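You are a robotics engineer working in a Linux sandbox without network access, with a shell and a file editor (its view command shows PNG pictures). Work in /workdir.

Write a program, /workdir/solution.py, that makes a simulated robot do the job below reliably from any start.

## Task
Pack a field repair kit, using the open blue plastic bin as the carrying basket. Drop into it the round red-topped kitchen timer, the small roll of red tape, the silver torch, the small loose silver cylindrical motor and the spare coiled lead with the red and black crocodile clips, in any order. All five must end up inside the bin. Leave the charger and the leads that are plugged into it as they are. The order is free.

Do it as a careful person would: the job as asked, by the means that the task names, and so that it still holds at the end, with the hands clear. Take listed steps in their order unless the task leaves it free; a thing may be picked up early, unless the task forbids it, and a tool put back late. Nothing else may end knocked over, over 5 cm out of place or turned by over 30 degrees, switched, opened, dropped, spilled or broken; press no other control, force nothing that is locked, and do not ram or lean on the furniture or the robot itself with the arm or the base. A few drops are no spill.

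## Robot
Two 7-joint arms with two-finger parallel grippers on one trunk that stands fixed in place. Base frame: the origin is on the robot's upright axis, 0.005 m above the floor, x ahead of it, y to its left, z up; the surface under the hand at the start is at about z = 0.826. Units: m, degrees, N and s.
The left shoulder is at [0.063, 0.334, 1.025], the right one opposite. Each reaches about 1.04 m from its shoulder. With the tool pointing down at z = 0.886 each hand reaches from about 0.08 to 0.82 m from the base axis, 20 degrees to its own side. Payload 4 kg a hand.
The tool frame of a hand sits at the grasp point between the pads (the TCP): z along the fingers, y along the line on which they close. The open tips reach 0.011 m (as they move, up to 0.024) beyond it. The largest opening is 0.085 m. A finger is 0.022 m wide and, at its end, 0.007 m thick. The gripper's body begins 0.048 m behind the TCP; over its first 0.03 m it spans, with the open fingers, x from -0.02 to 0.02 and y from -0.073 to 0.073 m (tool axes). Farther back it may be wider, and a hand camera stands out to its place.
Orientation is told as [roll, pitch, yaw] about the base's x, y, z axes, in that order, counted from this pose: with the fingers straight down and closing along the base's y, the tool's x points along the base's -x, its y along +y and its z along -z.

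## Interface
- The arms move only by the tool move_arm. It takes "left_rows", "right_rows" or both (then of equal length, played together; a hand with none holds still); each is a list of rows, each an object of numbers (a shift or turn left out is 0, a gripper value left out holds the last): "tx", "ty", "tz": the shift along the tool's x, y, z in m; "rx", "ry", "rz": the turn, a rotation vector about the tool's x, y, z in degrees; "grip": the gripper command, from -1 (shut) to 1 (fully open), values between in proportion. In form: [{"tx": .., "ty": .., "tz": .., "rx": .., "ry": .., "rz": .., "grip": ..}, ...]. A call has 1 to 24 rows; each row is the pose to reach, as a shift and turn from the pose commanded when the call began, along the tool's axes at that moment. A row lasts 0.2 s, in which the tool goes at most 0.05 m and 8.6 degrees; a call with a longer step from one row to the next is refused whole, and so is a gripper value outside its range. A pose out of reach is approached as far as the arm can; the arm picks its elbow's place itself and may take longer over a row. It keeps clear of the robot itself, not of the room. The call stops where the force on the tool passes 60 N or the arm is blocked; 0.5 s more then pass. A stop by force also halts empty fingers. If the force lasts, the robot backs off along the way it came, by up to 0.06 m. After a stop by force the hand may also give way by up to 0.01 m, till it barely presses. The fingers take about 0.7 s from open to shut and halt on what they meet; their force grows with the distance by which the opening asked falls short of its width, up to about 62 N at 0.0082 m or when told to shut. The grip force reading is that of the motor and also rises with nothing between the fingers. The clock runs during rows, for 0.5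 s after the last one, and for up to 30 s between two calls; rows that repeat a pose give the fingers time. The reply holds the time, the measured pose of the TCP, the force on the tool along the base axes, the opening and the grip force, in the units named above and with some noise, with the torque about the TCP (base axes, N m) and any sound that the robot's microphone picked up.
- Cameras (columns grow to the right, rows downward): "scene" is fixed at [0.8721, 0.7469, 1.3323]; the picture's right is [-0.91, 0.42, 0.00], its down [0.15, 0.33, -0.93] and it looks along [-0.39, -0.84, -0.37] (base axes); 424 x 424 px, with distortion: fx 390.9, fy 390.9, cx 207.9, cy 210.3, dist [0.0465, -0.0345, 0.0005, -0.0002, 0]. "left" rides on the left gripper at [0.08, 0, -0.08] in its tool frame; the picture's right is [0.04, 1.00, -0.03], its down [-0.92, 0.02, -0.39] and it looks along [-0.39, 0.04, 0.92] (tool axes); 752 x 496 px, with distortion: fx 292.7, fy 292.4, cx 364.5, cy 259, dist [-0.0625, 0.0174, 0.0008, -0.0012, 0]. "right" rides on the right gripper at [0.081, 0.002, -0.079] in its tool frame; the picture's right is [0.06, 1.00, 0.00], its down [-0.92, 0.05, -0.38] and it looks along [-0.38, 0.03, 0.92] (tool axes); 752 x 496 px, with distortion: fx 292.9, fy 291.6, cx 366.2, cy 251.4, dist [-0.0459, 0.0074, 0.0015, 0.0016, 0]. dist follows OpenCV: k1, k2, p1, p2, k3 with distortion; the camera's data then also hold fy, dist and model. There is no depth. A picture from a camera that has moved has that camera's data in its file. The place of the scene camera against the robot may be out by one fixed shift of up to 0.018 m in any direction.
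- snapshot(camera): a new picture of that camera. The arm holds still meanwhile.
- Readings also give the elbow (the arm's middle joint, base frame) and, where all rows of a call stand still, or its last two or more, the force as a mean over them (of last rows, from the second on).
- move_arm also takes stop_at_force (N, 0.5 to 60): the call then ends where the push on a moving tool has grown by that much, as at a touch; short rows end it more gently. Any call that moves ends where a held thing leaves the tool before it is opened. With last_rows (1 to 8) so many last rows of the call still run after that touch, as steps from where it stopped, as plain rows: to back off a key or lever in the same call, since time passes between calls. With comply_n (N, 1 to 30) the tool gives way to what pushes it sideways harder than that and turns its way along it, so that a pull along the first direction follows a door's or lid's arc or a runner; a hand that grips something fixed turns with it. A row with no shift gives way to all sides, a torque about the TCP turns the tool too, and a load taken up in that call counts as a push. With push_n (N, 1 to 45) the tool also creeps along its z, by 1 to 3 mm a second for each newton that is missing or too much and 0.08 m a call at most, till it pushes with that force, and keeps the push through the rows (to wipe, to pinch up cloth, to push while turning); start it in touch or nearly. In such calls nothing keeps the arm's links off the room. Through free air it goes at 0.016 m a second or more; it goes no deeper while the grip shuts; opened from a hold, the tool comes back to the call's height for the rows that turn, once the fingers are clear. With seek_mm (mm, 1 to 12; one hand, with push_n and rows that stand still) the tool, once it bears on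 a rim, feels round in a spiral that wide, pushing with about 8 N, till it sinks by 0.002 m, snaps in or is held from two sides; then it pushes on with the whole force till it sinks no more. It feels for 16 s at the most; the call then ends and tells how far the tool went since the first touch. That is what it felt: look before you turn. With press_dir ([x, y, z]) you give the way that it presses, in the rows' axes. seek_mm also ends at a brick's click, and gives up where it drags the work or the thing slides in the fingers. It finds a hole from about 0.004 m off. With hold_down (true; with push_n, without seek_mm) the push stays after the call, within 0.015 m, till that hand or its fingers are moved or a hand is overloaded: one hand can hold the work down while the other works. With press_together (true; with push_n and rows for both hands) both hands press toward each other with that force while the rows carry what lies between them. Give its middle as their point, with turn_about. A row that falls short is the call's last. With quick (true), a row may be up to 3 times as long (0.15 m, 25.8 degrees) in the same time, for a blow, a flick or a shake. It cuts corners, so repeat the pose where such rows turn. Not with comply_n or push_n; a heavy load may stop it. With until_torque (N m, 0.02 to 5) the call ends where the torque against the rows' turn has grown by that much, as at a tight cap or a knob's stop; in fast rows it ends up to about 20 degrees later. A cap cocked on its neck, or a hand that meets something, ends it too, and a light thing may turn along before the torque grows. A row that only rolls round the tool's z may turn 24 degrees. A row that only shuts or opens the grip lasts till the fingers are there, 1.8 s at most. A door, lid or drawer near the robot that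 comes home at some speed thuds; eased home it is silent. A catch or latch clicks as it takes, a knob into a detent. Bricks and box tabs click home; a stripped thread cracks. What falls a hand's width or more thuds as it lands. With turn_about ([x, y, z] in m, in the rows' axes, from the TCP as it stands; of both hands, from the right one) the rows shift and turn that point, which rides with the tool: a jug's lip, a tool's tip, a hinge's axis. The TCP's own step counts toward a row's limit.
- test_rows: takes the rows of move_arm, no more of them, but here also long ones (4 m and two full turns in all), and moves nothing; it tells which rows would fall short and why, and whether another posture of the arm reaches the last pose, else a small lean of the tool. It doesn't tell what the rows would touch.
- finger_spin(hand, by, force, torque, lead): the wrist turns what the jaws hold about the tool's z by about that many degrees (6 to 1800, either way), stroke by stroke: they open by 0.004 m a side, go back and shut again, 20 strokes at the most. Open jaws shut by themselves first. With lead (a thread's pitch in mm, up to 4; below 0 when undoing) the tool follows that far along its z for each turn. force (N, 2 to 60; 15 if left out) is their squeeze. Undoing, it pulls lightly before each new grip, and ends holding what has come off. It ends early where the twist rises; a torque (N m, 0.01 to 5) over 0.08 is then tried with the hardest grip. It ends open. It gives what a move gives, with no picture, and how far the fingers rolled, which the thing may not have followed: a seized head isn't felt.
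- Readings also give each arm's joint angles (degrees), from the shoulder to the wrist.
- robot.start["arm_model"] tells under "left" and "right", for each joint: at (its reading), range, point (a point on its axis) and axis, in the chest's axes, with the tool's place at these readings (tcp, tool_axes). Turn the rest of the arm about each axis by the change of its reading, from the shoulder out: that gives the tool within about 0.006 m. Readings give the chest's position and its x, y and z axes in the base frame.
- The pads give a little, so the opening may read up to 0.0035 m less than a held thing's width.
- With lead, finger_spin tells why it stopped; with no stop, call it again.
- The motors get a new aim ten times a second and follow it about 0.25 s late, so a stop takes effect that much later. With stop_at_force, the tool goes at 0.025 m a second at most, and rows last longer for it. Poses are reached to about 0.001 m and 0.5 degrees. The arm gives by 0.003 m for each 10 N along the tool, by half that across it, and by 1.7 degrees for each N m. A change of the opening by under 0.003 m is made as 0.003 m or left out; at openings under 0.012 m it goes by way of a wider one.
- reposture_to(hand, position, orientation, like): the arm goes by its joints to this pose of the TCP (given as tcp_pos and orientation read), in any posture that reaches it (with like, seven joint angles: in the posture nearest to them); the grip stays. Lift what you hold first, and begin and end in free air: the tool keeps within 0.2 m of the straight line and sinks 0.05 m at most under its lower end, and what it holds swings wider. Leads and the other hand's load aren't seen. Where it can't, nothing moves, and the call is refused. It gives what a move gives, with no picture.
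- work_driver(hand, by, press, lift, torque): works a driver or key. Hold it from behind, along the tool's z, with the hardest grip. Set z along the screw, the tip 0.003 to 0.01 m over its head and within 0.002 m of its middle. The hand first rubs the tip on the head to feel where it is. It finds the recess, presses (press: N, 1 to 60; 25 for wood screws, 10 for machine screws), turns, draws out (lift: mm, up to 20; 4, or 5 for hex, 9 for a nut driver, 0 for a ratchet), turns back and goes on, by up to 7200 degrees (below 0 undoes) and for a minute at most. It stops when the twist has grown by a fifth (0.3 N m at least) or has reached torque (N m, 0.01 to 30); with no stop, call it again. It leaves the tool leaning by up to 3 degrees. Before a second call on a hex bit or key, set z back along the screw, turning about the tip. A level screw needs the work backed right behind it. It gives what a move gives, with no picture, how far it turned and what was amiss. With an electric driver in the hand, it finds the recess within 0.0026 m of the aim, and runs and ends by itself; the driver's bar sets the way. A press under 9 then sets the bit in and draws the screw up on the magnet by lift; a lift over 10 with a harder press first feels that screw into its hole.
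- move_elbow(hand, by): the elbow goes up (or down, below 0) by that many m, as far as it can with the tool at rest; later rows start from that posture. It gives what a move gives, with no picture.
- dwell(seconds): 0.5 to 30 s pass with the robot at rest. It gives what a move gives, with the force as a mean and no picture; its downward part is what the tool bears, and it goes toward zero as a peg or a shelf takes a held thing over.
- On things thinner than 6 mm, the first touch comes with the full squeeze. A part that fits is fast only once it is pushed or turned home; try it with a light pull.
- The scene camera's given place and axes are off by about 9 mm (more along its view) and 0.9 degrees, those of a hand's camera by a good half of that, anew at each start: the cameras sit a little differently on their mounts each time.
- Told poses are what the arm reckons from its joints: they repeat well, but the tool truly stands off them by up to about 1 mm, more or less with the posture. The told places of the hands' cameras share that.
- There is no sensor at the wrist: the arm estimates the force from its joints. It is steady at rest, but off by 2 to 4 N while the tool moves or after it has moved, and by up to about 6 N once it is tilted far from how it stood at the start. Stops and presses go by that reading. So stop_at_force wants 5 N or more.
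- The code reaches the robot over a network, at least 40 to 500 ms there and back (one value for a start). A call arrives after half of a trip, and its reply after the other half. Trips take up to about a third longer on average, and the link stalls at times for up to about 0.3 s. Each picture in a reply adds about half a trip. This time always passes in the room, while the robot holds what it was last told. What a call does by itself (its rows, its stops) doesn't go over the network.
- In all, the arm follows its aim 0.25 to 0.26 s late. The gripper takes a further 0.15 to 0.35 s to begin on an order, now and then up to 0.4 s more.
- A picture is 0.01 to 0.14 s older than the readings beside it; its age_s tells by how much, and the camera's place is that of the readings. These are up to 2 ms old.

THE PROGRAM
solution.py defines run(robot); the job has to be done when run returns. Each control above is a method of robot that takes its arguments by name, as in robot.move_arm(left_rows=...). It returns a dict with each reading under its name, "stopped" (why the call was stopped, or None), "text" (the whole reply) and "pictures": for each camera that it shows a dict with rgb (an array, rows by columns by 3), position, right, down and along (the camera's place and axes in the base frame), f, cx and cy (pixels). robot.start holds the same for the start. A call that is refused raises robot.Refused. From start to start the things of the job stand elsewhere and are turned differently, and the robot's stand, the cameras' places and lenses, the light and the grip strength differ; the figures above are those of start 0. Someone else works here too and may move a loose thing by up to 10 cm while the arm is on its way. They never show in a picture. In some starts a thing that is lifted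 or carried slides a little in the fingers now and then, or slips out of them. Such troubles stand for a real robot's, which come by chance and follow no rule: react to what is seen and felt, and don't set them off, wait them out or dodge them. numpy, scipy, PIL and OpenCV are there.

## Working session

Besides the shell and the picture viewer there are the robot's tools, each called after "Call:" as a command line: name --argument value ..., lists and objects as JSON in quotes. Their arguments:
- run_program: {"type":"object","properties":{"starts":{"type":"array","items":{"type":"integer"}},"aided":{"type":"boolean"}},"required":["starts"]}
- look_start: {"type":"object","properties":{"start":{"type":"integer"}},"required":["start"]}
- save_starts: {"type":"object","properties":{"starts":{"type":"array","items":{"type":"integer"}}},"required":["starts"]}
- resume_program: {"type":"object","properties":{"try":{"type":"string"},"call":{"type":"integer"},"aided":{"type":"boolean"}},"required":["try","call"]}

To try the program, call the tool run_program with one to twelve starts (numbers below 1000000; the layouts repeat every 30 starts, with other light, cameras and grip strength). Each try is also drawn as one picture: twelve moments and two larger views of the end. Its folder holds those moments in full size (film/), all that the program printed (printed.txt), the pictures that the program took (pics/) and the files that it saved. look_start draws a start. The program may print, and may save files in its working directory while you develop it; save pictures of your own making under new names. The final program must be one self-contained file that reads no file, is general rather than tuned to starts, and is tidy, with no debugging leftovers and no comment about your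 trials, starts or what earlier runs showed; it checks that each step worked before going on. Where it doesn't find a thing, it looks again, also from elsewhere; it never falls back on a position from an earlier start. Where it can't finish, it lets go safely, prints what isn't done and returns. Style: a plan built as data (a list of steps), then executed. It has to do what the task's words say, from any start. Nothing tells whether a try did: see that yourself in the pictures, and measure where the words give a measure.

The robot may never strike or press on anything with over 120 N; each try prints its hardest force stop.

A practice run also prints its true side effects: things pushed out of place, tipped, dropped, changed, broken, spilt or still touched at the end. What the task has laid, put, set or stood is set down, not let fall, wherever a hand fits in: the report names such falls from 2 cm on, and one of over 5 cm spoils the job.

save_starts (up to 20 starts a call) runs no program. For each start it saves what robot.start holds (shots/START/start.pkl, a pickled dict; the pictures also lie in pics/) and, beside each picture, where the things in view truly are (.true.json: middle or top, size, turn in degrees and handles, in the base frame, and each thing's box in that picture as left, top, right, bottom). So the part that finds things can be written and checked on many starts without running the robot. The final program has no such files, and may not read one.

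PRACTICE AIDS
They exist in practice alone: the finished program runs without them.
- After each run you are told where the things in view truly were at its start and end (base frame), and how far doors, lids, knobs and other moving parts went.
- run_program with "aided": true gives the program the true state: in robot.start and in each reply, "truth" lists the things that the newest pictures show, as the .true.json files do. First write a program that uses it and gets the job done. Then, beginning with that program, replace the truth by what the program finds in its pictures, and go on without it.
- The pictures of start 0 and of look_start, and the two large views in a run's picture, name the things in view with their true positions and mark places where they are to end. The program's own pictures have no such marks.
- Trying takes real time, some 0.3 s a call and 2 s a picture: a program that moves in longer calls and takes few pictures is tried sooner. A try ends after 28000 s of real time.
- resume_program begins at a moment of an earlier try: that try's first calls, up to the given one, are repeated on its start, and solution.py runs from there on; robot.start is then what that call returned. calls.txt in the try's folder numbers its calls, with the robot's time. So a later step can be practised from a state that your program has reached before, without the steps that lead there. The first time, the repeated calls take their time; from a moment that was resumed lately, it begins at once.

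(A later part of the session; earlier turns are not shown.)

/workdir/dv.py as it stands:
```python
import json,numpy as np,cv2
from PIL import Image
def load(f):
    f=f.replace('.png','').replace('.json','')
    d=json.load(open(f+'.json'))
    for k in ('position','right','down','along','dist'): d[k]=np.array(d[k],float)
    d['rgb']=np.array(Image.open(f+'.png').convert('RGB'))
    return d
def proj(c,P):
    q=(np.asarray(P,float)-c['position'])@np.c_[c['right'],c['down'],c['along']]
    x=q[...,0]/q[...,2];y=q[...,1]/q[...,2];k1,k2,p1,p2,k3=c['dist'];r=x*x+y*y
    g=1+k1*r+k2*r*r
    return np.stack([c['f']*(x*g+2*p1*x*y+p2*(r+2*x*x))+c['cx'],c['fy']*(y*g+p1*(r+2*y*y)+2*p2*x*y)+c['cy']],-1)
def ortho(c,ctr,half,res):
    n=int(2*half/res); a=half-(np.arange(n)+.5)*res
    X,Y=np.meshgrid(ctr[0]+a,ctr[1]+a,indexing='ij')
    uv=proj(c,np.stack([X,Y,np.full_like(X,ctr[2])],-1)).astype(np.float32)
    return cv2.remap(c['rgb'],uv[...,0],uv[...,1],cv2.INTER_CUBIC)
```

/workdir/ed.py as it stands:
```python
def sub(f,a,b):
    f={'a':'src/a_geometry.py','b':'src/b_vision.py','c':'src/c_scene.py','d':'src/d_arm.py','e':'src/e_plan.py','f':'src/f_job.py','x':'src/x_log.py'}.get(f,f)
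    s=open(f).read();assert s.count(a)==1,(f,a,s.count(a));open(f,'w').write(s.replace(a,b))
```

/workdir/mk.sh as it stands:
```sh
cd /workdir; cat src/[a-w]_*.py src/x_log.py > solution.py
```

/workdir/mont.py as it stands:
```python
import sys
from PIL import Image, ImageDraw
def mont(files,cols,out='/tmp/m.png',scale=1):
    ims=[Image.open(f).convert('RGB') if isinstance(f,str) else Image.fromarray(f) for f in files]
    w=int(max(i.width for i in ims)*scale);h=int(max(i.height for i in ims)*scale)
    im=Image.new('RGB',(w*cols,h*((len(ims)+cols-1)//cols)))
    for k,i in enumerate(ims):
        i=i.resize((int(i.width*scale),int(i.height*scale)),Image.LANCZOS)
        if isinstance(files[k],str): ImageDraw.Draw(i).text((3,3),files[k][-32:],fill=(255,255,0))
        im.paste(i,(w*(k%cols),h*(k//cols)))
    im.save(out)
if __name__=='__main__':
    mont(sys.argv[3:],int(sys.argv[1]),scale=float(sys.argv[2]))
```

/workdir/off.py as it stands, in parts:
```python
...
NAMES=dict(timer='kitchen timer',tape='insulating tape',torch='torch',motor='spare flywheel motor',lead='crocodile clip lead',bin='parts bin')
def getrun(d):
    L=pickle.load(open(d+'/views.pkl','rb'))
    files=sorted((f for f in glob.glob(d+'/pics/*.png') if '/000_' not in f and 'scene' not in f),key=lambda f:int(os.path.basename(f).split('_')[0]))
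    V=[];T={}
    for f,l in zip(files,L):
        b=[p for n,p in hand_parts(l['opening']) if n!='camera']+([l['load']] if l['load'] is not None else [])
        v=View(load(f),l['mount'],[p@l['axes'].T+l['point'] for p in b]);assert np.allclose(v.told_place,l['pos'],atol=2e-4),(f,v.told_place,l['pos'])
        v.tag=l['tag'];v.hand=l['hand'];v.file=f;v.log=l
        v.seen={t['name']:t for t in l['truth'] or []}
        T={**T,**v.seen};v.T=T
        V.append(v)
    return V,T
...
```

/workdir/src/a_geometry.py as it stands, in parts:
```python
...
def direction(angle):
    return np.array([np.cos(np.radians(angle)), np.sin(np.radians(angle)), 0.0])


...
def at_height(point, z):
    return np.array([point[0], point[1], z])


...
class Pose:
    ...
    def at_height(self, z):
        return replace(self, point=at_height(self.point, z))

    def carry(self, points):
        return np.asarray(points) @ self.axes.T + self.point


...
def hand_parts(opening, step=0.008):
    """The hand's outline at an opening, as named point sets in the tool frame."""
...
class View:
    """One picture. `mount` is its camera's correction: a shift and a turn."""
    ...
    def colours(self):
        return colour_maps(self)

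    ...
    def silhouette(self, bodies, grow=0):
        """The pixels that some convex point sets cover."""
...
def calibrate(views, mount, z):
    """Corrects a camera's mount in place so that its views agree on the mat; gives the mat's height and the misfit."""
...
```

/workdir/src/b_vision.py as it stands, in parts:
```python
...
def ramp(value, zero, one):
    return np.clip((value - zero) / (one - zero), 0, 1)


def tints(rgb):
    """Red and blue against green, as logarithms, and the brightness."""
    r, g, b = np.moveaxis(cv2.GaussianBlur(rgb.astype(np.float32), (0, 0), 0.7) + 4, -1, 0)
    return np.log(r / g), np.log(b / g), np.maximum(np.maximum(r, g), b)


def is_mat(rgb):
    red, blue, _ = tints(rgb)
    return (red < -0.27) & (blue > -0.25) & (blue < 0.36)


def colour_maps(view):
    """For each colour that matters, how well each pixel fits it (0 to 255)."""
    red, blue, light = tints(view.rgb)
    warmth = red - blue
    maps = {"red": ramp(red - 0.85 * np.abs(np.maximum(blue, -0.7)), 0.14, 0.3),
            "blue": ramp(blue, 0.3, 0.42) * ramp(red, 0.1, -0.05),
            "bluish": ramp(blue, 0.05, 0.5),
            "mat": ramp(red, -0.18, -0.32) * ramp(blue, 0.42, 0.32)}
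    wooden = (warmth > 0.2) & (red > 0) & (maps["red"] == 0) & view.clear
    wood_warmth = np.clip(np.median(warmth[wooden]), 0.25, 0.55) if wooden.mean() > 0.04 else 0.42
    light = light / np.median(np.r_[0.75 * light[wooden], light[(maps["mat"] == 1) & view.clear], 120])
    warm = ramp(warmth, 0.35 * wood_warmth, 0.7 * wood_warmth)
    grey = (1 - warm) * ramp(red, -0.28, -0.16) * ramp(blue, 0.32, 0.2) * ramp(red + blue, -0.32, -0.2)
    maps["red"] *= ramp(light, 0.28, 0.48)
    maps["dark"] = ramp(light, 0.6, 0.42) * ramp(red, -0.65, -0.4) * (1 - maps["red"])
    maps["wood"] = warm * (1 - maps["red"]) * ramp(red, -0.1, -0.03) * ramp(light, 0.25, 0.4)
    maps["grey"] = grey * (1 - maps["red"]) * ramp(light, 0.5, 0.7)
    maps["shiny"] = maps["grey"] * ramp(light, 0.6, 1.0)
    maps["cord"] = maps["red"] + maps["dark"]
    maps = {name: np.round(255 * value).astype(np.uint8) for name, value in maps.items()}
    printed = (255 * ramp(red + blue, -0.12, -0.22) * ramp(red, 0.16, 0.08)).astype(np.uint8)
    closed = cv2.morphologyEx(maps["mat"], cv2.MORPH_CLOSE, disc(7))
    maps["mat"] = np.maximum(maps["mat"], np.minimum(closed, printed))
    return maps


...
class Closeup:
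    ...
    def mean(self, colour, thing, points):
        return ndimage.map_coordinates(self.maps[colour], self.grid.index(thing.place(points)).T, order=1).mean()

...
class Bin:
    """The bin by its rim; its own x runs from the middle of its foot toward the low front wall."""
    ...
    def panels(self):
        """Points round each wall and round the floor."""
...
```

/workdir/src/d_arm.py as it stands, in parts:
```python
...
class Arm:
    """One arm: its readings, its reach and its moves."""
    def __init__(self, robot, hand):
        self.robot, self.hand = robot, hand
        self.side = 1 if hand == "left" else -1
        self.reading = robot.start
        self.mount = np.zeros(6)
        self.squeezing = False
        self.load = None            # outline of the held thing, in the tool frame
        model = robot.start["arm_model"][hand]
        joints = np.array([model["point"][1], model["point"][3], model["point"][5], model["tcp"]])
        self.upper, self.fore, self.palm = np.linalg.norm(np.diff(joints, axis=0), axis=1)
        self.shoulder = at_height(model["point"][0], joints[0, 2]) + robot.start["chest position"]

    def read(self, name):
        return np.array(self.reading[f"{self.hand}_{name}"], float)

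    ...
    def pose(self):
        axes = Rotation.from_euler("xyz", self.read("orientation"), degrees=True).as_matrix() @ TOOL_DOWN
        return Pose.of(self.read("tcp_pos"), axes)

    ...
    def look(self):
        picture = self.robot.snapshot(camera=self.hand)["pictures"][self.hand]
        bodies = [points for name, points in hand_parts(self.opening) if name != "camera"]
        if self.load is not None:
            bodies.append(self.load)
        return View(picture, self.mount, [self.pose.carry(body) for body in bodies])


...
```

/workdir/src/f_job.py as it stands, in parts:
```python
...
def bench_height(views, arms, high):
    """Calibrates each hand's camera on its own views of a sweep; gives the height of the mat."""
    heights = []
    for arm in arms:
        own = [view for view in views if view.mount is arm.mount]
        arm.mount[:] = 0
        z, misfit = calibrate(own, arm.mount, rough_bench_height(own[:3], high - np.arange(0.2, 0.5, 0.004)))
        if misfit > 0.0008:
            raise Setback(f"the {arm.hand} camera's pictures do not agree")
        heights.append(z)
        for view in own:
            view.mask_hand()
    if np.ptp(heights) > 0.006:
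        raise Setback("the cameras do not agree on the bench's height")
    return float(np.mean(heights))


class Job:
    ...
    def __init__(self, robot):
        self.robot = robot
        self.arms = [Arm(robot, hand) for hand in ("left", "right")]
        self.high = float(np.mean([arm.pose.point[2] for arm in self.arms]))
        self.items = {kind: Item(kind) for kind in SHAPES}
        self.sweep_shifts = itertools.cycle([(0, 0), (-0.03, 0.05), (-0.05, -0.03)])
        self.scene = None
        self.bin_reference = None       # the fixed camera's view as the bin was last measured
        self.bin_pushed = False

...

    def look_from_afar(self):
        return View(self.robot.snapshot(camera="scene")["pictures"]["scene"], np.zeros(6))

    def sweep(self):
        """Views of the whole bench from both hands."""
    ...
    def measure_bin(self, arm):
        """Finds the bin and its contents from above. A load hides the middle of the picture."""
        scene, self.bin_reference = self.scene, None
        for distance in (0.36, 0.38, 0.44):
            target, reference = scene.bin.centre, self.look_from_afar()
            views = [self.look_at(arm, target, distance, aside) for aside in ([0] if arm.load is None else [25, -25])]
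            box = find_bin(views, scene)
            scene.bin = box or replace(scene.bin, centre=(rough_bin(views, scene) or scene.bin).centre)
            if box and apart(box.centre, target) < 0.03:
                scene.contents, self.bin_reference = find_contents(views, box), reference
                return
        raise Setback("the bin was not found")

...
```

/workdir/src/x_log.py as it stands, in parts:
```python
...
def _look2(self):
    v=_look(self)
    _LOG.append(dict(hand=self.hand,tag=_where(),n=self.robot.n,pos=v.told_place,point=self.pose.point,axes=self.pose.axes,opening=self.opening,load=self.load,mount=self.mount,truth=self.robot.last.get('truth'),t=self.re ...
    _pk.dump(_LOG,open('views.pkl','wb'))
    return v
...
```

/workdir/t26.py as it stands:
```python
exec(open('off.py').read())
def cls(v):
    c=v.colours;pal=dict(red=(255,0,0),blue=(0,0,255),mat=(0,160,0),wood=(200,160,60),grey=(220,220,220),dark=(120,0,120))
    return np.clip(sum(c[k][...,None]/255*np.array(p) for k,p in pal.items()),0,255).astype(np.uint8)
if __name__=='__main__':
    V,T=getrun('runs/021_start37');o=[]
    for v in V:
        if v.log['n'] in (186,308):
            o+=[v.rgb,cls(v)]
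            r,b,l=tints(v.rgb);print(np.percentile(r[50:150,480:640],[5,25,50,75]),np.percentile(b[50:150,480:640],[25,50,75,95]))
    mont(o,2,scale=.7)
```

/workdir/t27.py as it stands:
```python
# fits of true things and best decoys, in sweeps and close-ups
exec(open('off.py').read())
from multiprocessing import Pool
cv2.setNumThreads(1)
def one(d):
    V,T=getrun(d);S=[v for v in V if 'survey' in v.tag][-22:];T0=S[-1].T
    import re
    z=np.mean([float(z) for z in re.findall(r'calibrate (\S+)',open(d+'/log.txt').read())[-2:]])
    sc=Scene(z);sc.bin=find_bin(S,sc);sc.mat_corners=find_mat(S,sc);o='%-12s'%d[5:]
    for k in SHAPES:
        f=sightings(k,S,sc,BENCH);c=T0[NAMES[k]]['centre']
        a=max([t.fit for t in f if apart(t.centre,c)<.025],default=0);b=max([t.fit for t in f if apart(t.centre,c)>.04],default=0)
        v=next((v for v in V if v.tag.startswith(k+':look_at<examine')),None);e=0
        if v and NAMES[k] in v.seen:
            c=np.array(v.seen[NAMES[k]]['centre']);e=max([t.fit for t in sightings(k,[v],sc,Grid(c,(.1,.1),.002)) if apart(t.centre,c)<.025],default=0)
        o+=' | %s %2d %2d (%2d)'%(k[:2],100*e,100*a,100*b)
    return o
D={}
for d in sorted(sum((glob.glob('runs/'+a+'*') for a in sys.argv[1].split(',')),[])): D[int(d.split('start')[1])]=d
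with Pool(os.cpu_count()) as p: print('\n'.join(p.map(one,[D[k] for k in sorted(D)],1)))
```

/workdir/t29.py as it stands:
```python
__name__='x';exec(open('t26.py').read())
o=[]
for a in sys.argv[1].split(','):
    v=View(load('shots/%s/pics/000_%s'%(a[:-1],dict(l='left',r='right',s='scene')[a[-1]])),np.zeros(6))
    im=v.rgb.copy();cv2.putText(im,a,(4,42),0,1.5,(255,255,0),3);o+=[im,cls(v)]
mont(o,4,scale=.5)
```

View /tmp/m.png

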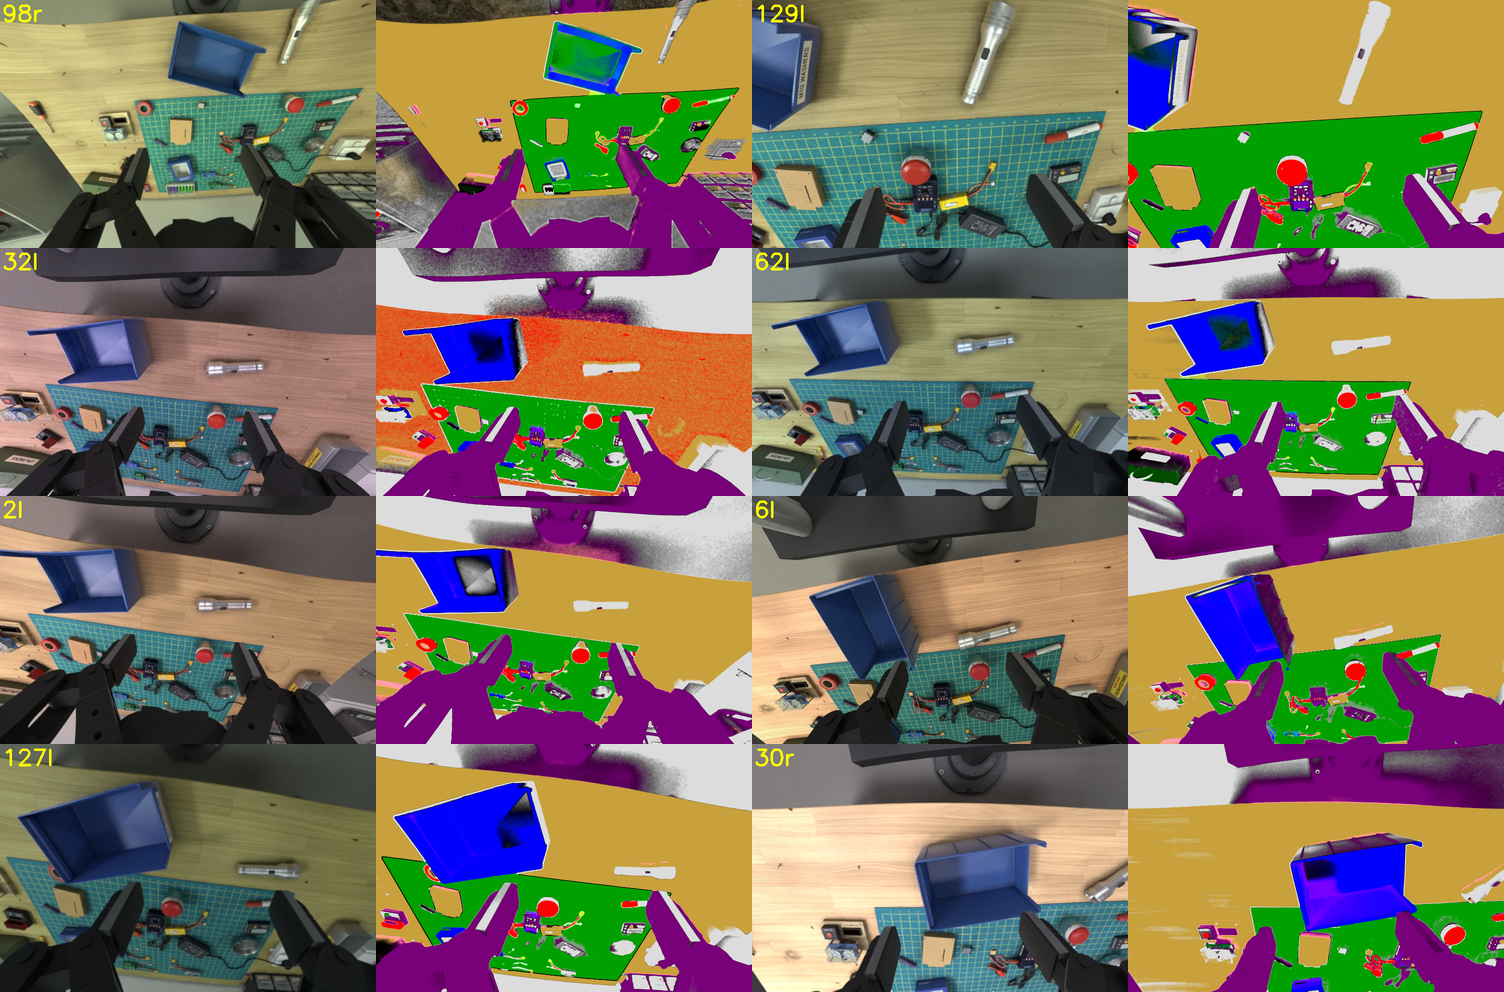

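```bash
cd /workdir && cat > t30.py <<'EOF'
exec(open('off.py').read())
R=[];N=[]
for s in sorted(map(int,os.listdir('shots'))):
  st=pickle.load(open('shots/%d/start.pkl'%s,'rb'))
  class Rb: start=st
  for cam in ('left','right'):
    arm=Arm(Rb,cam)
    f='shots/%d/pics/000_%s'%(s,cam);v=View(load(f),np.zeros(6));T={t['name']:t for t in json.load(open(f+'.true.json'))['things']}
    r,b,l=tints(v.rgb)
    hand=v.silhouette([arm.pose.carry(p) for n,p in hand_parts(arm.opening) if n!='camera'])
    M=[is_mat(v.rgb),(r>-.05)&(r<.45)&(r-b>.15)&(l>90),ndimage.binary_erosion(hand&(l<70),iterations=3),(np.hypot(r,b)<.3)&(r-b<.22)]
    t=T['parts bin'];bx=Bin(at_height(t['centre'],t['foot_top_z'][0]),t['yaw']+90,t['size'][1]-.02,t['size'][0]-.02,t['size'][2]-.01)
    m=v.silhouette(bx.panels())&(b>.2);M.append(m&(b>np.median(b[m])))
    if 'torch' in T:
        t=T['torch'];M.append(v.silhouette([np.array(t['centre'])+np.linspace(-.07,.07,5)[:,None]*direction(t['yaw'])],grow=4)&(v.colours['grey']>100))
    else: M.append(hand&False)
    R.append([[np.median(x[m]) if m.sum()>30 else np.nan for x in (r,b)] for m in M]);N.append('%d%s'%(s,cam[0]))
pickle.dump((np.array(R),N),open('/tmp/cast.pkl','wb'))
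R=np.array(R);mu=np.nanmean(R,0);print('mat wood hand neutral bin torch');print(mu.T)
D=R-mu
for n,c in dict(none=0*D[:,0],mat=D[:,0],wood=D[:,1],hand=D[:,2],neutral=D[:,3],mw=(D[:,0]+D[:,1])/2,sat=D[:,0]*[.22,.75]+D[:,1]*[.78,.25]).items():
    print('%-8s'%n,np.nanstd(D-c[:,None],0).T.round(3).tolist())
V,T=getrun('runs/021_start37')
for h in ('left','right'):
    print(h,[tuple(round(float(np.median(x[is_mat(v.rgb)&v.clear])),2) for x in tints(v.rgb)) for v in V if v.hand==h][:40:4])
EOF
python t30.py | sed -E 's/([0-9]\.[0-9]{3})[0-9]+/\1/g'
```

```text
mat wood hand neutral bin torch
[[-0.596  0.160  0.019   0.025 -0.497  0.014 ]
 [ 0.028 -0.291  0.017 -0.002  0.673  0.009]]
none     [[0.072, 0.063, 0.051, 0.048, 0.102, 0.048], [0.056, 0.109, 0.047, 0.044, 0.069, 0.043]]
mat      [[0.0, 0.078, 0.059, 0.058, 0.086, 0.055], [0.0, 0.105, 0.037, 0.041, 0.054, 0.036]]
wood     [[0.078, 0.0, 0.046, 0.045, 0.108, 0.047], [0.105, 0.0, 0.1, 0.104, 0.119, 0.1]]
hand     [[0.059, 0.046, 0.0, 0.017, 0.089, 0.016], [0.037, 0.1, 0.0, 0.021, 0.056, 0.016]]
neutral  [[0.058, 0.045, 0.017, 0.0, 0.091, 0.016], [0.041, 0.104, 0.021, 0.0, 0.06, 0.021]]
mw       [[0.039, 0.039, 0.036, 0.035, 0.09, 0.035], [0.052, 0.052, 0.055, 0.059, 0.076, 0.054]]
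sat      [[0.061, 0.017, 0.037, 0.036, 0.099, 0.037], [0.026, 0.079, 0.039, 0.043, 0.06, 0.037]]
left [(-0.57, 0.03, 117.96), (-0.61, 0.04, 115.37), (-0.64, 0.04, 109.86), (-0.62, 0.06, 112.52), (-0.66, 0.05, 115.21), (-0.59, 0.04, 118.59), (-0.6, 0.04, 112.11), (-0.65, 0.04, 115.92), (-0.54, 0.03, 120.22), (-0.58, 0.03, 113.1)]
right [(-0.73, 0.18, 132.04), (-0.73, 0.19, 143.41), (-0.67, 0.19, 146.65), (-0.7, 0.2, 130.64), (-0.7, 0.19, 148.21), (-0.7, 0.19, 145.91), (-0.79, 0.22, 135.81), (-0.71, 0.18, 146.69), (-0.72, 0.18, 128.62), (-0.7, 0.18, 141.56)]
```

```bash
cd /workdir && cat > t31.py <<'EOF'
exec(open('off.py').read())
R,N=pickle.load(open('/tmp/cast.pkl','rb'));C=[]
for a in N:
    rgb=load('shots/%s/pics/000_%s'%(a[:-1],dict(l='left',r='right')[a[-1]]))['rgb']
    r,b,l=tints(rgb);m=(np.hypot(r,b)<.3)&(l<80);C.append([np.median(r[m]),np.median(b[m])])
C=np.array(C);print('vs hand',np.abs(C-R[:,2]).max(0),'vs torch',np.nanmax(np.abs(C-R[:,5]),0),np.nanstd(C-R[:,5],0),np.nanmean(C-R[:,5],0),'slope',[np.polyfit(C[ok,j],R[ok,5,j],1) for j in (0,1) for ok in [~np.isnan(R[:,5,0])]])
for i,k in ((0,'mat'),(1,'wood'),(4,'bin')):
    X=R[:,i]-C
    for n,x in (('red',X[:,0]),('blue',X[:,1]))+((('warm',X[:,0]-X[:,1]),('redness',X[:,0]-.85*abs(X[:,1]))) if k=='wood' else ()):
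        o=np.argsort(x);f=lambda j:'%.2f@%s'%(x[j],N[j]);print(k,n,*map(f,o[:4]),'... %.2f ...'%np.median(x),*map(f,o[-4:]))
EOF
python t31.py; python t29.py 10s,131s,138s,44s,41s,74s
```

```text
vs hand [0.0355 0.0599] vs torch [0.0494 0.0698] [0.013  0.0162] [0.0038 0.0112] slope [array([ 0.9566, -0.003 ]), array([ 0.8744, -0.0086])]
mat red -0.84@71r -0.77@73r -0.76@36r -0.75@17r ... -0.61 ... -0.52@79l -0.52@14l -0.51@15r -0.51@61l
mat blue -0.09@72l -0.09@71l -0.09@77l -0.07@76l ... 0.01 ... 0.08@90r 0.08@19r 0.09@33l 0.14@37r
wood red 0.01@68r 0.04@31l 0.04@137r 0.05@94r ... 0.14 ... 0.25@6r 0.25@66l 0.26@6l 0.26@93l
wood blue -0.57@5l -0.55@15l -0.53@68l -0.52@47l ... -0.30 ... -0.14@128l -0.14@32r -0.13@74r -0.12@40r
wood warm 0.27@106r 0.27@48r 0.30@32r 0.30@40r ... 0.43 ... 0.67@91l 0.69@5l 0.69@68l 0.71@15l
wood redness -0.36@5l -0.32@68r -0.32@15l -0.32@101r ... -0.12 ... 0.08@74r 0.09@93r 0.12@93l 0.12@128l
bin red -0.79@136r -0.78@136l -0.78@36l -0.77@9l ... -0.50 ... -0.36@64r -0.35@131l -0.35@107l -0.29@73l
bin blue 0.49@35r 0.51@77l 0.53@64r 0.53@108r ... 0.66 ... 0.79@16l 0.79@33l 0.79@125l 0.79@132l
```

View /tmp/m.png

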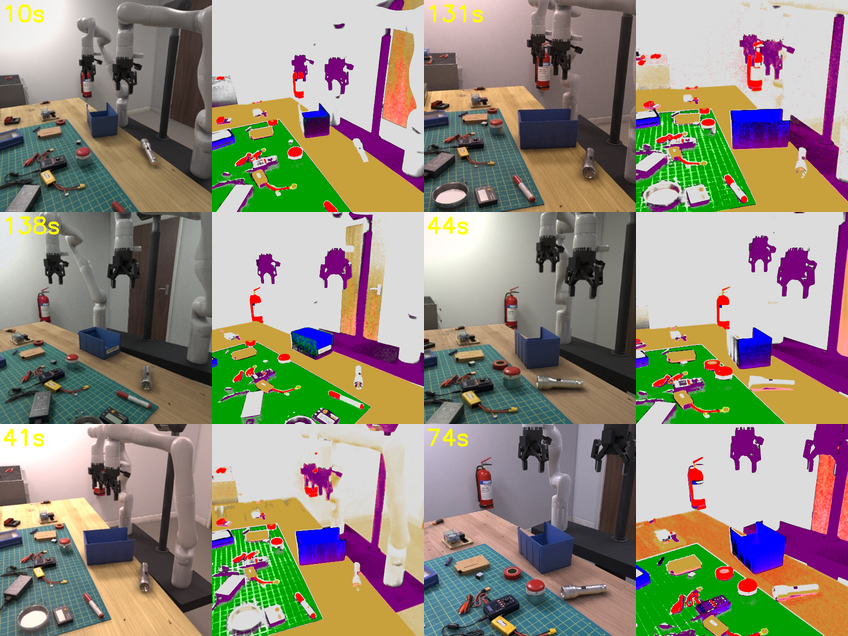

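```bash
cd /workdir && PYTHONPATH=. python - <<'EOF'
from ed import sub
sub('b','''def is_mat(rgb):''','''class Camera:
    """A camera, with the corrections for its colour cast and for how it sits on its mount."""

    def __init__(self, robot, name):
        self.robot, self.name, self.mount = robot, name, np.zeros(6)
        red, blue, light = tints(robot.start["pictures"][name]["rgb"])
        black = (np.hypot(red, blue) < 0.3) & (light < 80)      # mostly the grippers
        cast = np.array([np.median(np.r_[red[black], 0]), 0, np.median(np.r_[blue[black], 0])])
        self.gains = np.exp(cast.mean() - cast)

    def balanced(self, rgb):
        """The picture without its cast; what is overexposed stays white."""
        rgb = rgb.astype(np.float32)
        return np.minimum(rgb * self.gains ** ramp(rgb.min(axis=2, keepdims=True), 250, 215), 255).round()

    def look(self, hand_outline=()):
        picture = self.robot.snapshot(camera=self.name)["pictures"][self.name]
        return View({**picture, "rgb": self.balanced(picture["rgb"])}, self.mount, hand_outline)


def is_mat(rgb):''')
sub('b','''    warmth = red - blue
    maps = {"red": ramp(red - 0.85 * np.abs(np.maximum(blue, -0.7)), 0.14, 0.3),
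''','''    warmth, redness = red - blue, red - 0.85 * np.abs(np.maximum(blue, -0.7))
    wooden = (warmth > 0.17) & (red > -0.05) & (redness < 0.25) & view.clear
    wood_warmth, wood_redness = np.median([warmth[wooden], redness[wooden]], 1) if wooden.mean() > 0.04 else (0.42, 0)
    maps = {"red": ramp(redness - max(wood_redness, 0), 0.14, 0.3),
''')
sub('b','''    wooden = (warmth > 0.2) & (red > 0) & (maps["red"] == 0) & view.clear
    wood_warmth = np.clip(np.median(warmth[wooden]), 0.25, 0.55) if wooden.mean() > 0.04 else 0.42
''','')
sub('b','ramp(warmth, 0.35 * wood_warmth, 0.7 * wood_warmth)','ramp(warmth / np.clip(wood_warmth, 0.22, 0.55), 0.35, 0.7)')
sub('d','''        self.mount = np.zeros(6)
''','''        self.camera = Camera(robot, hand)
''')
sub('d','''        picture = self.robot.snapshot(camera=self.hand)["pictures"][self.hand]
''','')
sub('d','return View(picture, self.mount, [self.pose.carry(body) for body in bodies])','return self.camera.look([self.pose.carry(body) for body in bodies])')
sub('f','''        own = [view for view in views if view.mount is arm.mount]
        arm.mount[:] = 0
        z, misfit = calibrate(own, arm.mount, rough''','''        mount = arm.camera.mount
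        mount[:] = 0
        own = [view for view in views if view.mount is mount]
        z, misfit = calibrate(own, mount, rough''')
sub('f','''    def look_from_afar(self):
        return View(self.robot.snapshot(camera="scene")["pictures"]["scene"], np.zeros(6))

''','')
sub('f','''        self.high = float''','''        self.fixed_camera = Camera(robot, "scene")
        self.high = float''')
s=open('src/f_job.py').read().replace('self.look_from_afar()','self.fixed_camera.look()');open('src/f_job.py','w').write(s)
sub('x','mount=self.mount','mount=self.camera.mount')
sub('off.py','''    V=[];T={}
''','''    V=[];T={};C=cams(d)
''')
sub('off.py',"View(load(f),l['mount']","View(bal(C[l['hand']],f),l['mount']")
sub('off.py','def getrun(d):','''def cams(d):
    class R: start={'pictures':{c:load(d+'/pics/000_'+c) for c in ('left','right','scene')}}
    return {c:Camera(R,c) for c in R.start['pictures']}
def bal(c,f):
    p=load(f);p['rgb']=c.balanced(p['rgb']);return p
def getrun(d):''')
sub('t29.py',"v=View(load('shots/%s/pics/000_%s'%(a[:-1],dict(l='left',r='right',s='scene')[a[-1]])),np.zeros(6))","c=dict(l='left',r='right',s='scene')[a[-1]];d='shots/'+a[:-1];v=View(bal(cams(d)[c],d+'/pics/000_'+c),np.zeros(6))")
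sub('t28.py',"View(load(f),np.zeros(6))","View(bal(cams('shots/%d'%s)[cam],f),np.zeros(6))")
EOF
python t28.py | grep -v "light"; python t29.py 98r,32l,93l,128l,68r,35r,77l,106r
```

```text
mat 200
    red -0.83@71r -0.80@73r -0.80@36r ... -0.62 ... -0.52@48l -0.52@61l -0.51@15r
    blue -0.10@72l -0.09@71l -0.09@77l ... 0.01 ... 0.08@90r 0.09@33l 0.14@37r
    map 0.99@78r 1.00@78l 1.00@96l ... 1.00 ...
wood 200
    red 0.04@31l 0.05@94r 0.05@139r ... 0.14 ... 0.25@66l 0.26@6l 0.26@93l
    blue -0.58@5l -0.56@15l -0.54@68l ... -0.30 ... -0.14@128l -0.13@74r -0.12@40r
    map 0.75@105l 0.76@98l 0.78@131l ... 1.00 ...
bin 200
    red -0.66@136l -0.66@47l -0.62@36l ... -0.37 ... -0.21@130l -0.15@122l -0.14@73l
    blue 0.42@129l 0.42@62l 0.42@92l ... 0.58 ... 0.72@95l 0.73@125l 0.74@33l
    map 0.56@62l 0.61@2l 0.61@32l ... 0.92 ...
timer 196
    red 0.82@131l 0.83@49l 0.84@79l ... 1.11 ... 1.32@2r 1.38@13r 1.38@105l
    blue -0.44@11r -0.37@101r -0.37@130l ... -0.05 ... 0.23@46l 0.25@63r 0.26@71l
    map 1.00@0l 1.00@0r 1.00@1l ... 1.00 ...
lead 189
    red 0.56@34l 0.62@63l 0.62@72l ... 0.92 ... 1.06@71l 1.09@68l 1.11@13r
    blue -0.57@133r -0.55@33l -0.54@136r ... -0.20 ... 0.00@71r 0.01@71l 0.06@13r
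    map 0.93@30r 0.94@41r 0.95@14r ... 1.00 ...
S mat 100
    red -0.78@109s -0.75@137s -0.75@60s ... -0.55 ... -0.42@41s -0.41@69s -0.41@19s
    blue -0.09@103s -0.07@128s -0.06@63s ... -0.01 ... 0.05@69s 0.05@93s 0.09@100s
    map 0.99@131s 0.99@41s 1.00@19s ... 1.00 ...
S wood 100
    red 0.06@139s 0.06@100s 0.06@31s ... 0.15 ... 0.24@132s 0.25@107s 0.26@128s
    blue -0.62@137s -0.57@68s -0.54@134s ... -0.32 ... -0.17@103s -0.14@40s -0.14@133s
    map 0.74@135s 0.76@43s 0.77@34s ... 1.00 ...
S bin 100
    red -0.56@121s -0.49@124s -0.45@97s ... -0.29 ... -0.16@41s -0.15@44s -0.15@131s
    blue 0.34@10s 0.35@0s 0.36@75s ... 0.46 ... 0.63@122s 0.64@121s 0.69@132s
    map 0.45@10s 0.49@0s 0.51@75s ... 0.85 ...
tape 179
    red 0.54@94l 0.56@124l 0.57@18l ... 0.80 ... 1.05@97r 1.05@102r 1.08@129l
    blue -0.31@73r -0.27@95l -0.27@19r ... -0.04 ... 0.14@74r 0.15@47l 0.15@92l
    map 0.98@132r 0.98@9r 0.98@41r ... 1.00 ...
```

View /tmp/m.png

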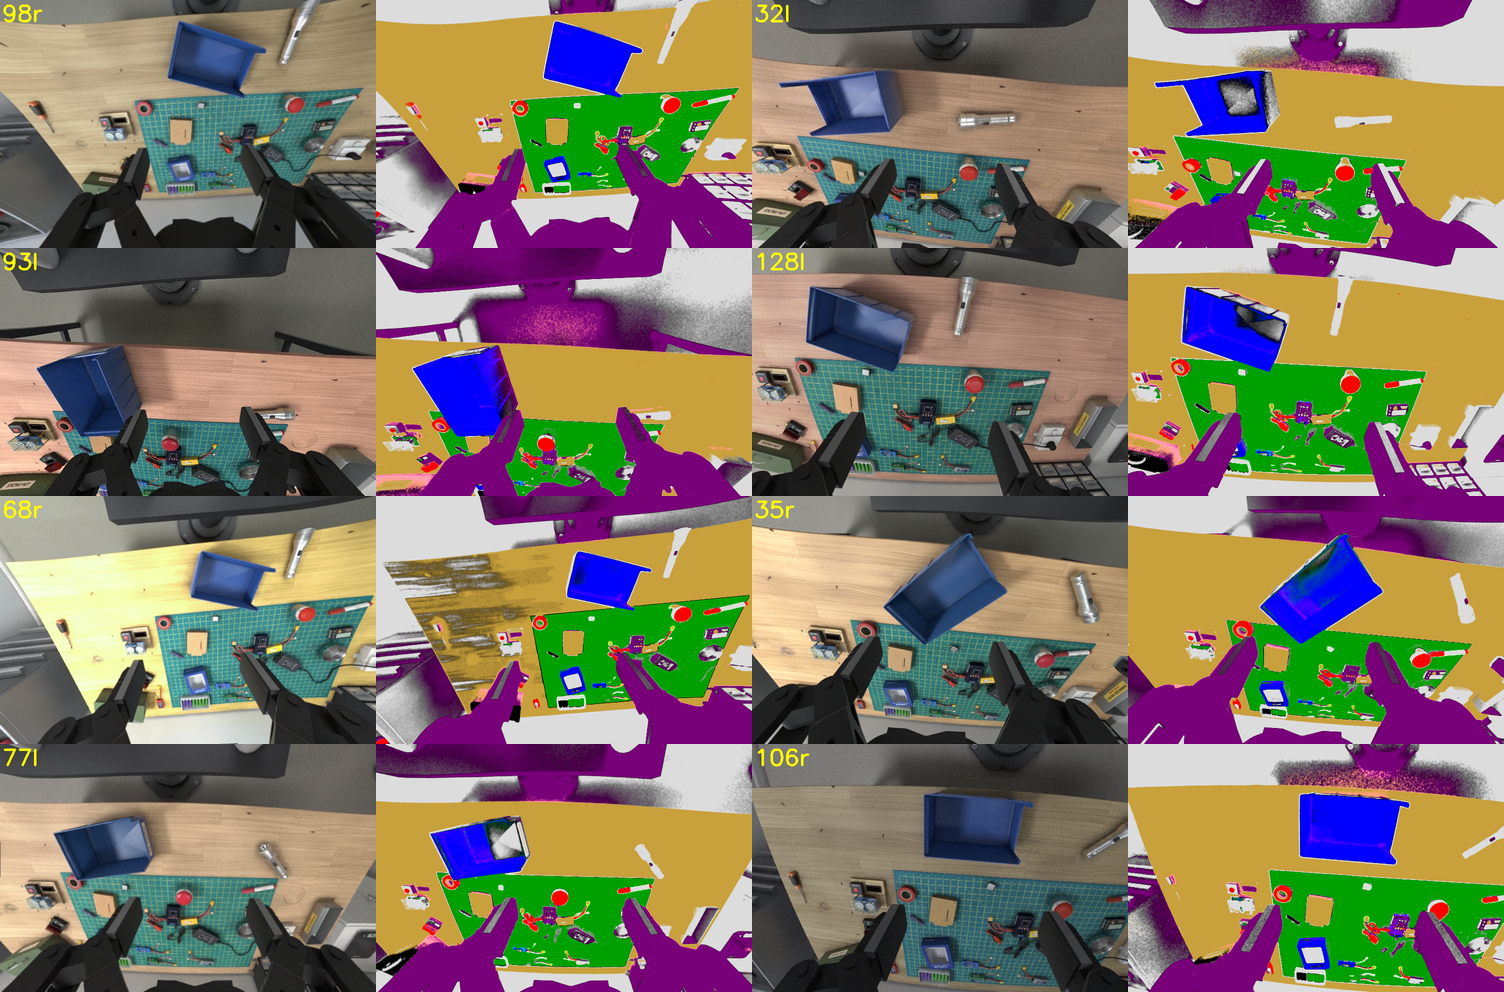

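```bash
cd /workdir && PYTHONPATH=. python - <<'EOF'
from ed import sub
sub('b','''        """The picture without its cast; what is overexposed stays white."""
        rgb = rgb.astype(np.float32)
        return np.minimum(rgb * self.gains ** ramp(rgb.min(axis=2, keepdims=True), 250, 215), 255).round()
''','''        """The picture without its cast; what is overexposed stays so."""
        rgb = rgb.astype(np.float32)
        return np.minimum(rgb * self.gains ** ramp(rgb, 255, 225), 255).round()
''')
EOF
python t29.py 68r,105l,98l,131l,30r,137r,14r,41r
```

```text
(no output)
```

View /tmp/m.png

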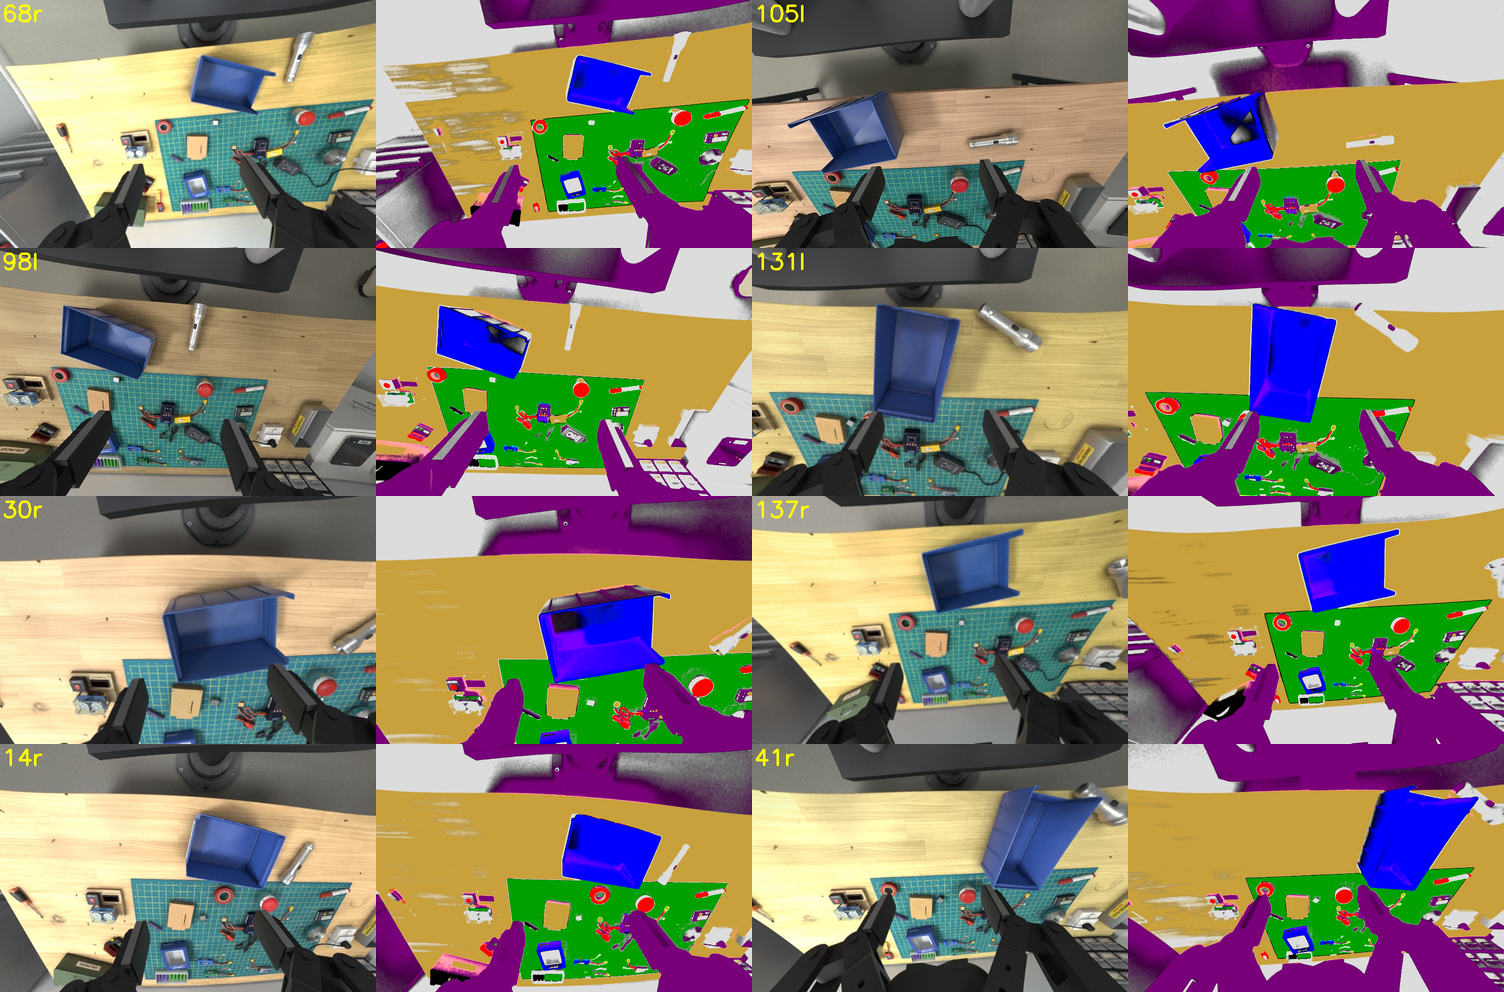

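```bash
cd /workdir && PYTHONPATH=. python - <<'EOF'
from ed import sub
sub('b','''    light = light / np.median(np.r_[0.75 * light[wooden], light[(maps["mat"] == 1) & view.clear], 120])
    warm = ramp(warmth / np.clip(wood_warmth, 0.22, 0.55), 0.35, 0.7)
''','''    overexposed = ramp(light, 252, 259)
    warm = ramp((1 + overexposed) * warmth / np.clip(wood_warmth, 0.22, 0.55), 0.35, 0.7)
    light = light / np.median(np.r_[0.75 * light[wooden], light[(maps["mat"] == 1) & view.clear], 120])
''')
EOF
sh mk.sh; python t27.py 012,014,015,016,017,021
```

```text
016_start2   | to 81 77 (64) | ti 97 93 (64) | ta 95 79 ( 0) | le 85 66 (51) | mo 89 79 (64)
012_start3   | to 83 80 (57) | ti 97 93 (61) | ta 95 87 ( 0) | le 87 71 (53) | mo 87 76 (64)
017_start4   | to 83 76 (62) | ti 96 92 (61) | ta 95 80 ( 0) | le 77 68 (57) | mo 88 78 (61)
017_start5   | to 81 78 (53) | ti 97 92 (65) | ta 95 77 ( 0) | le 84 68 (50) | mo 87 81 (64)
017_start6   | to 81 76 (47) | ti 97 94 (66) | ta 96 90 ( 0) | le 81 74 (55) | mo 87 83 (60)
014_start7   | to 84 79 (64) | ti 97 95 (69) | ta 95 90 ( 0) | le 84 66 (51) | mo 89 77 (63)
012_start8   | to 77 70 (64) | ti 96 93 (63) | ta 95 85 ( 0) | le 83 66 (49) | mo 86 74 (58)
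012_start9   | to 83 81 (65) | ti 97 94 (61) | ta 95 91 ( 0) | le 85 79 (52) | mo 90 80 (59)
014_start10  | to 79 74 (64) | ti 97 93 (65) | ta 96 86 ( 0) | le 86 75 (53) | mo 88 78 (60)
014_start11  | to 79 74 (63) | ti 96 92 (54) | ta 95 87 ( 0) | le 86 69 (53) | mo 91 82 (59)
014_start12  | to 84 82 (55) | ti 97 92 (60) | ta 96 92 ( 0) | le 84 68 (56) | mo 89 83 (60)
014_start13  | to 79 73 (63) | ti 97 93 (66) | ta 95 84 ( 0) | le 85 68 (49) | mo 91 75 (62)
014_start14  | to 81 75 (64) | ti 97 95 (62) | ta 95 89 ( 0) | le 83 66 (52) | mo 88 78 (62)
015_start15  | to 84 79 (52) | ti 97 94 (57) | ta 95 90 ( 0) | le 84 64 (52) | mo 89 80 (61)
015_start16  | to 83 78 (64) | ti 97 94 (67) | ta 95 88 ( 0) | le 83 65 (52) | mo 88 76 (63)
015_start17  | to 83 77 (62) | ti 97 93 (62) | ta 95 87 ( 0) | le 88 73 (50) | mo 86 74 (60)
015_start18  | to 81 72 (60) | ti 97 92 (61) | ta 95 83 ( 0) | le 85 70 (54) | mo 87 76 (61)
015_start19  | to 84 78 (62) | ti 96 94 (59) | ta 96 88 ( 0) | le 84 68 (51) | mo 88 75 (59)
015_start34  | to 84 80 (65) | ti 96 93 (60) | ta 95 80 ( 0) | le 76 62 (57) | mo 88 77 (62)
016_start35  | to 82 77 (53) | ti 97 92 (64) | ta 96 79 ( 0) | le 84 69 (50) | mo 88 78 (64)
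021_start36  | to 81 77 (55) | ti 97 93 (61) | ta 96 92 ( 0) | le 83 76 (53) | mo 92 85 (60)
021_start37  | to 83 78 (53) | ti 97 94 (61) | ta 96 90 ( 0) | le 85 77 (50) | mo 90 80 (64)
021_start39  | to 84 81 (63) | ti 97 92 (64) | ta 96 89 ( 0) | le 84 69 (52) | mo 88 77 (60)
015_start40  | to 76 76 (63) | ti 97 93 (67) | ta 96 87 ( 0) | le 86 70 (52) | mo 90 80 (60)
021_start42  | to 81 80 (59) | ti 97 93 (63) | ta 96 92 ( 0) | le 84 68 (56) | mo 88 82 (59)
015_start43  | to 78 74 (60) | ti 97 93 (60) | ta 95 82 ( 0) | le 74 64 (48) | mo 89 74 (66)
```

```bash
cd /workdir && PYTHONPATH=. python - <<'EOF'
from ed import sub
sub('b','least_fit=0.73','least_fit=0.71')
EOF
sh mk.sh; python -c "import solution"
```

```text
(no output)
```

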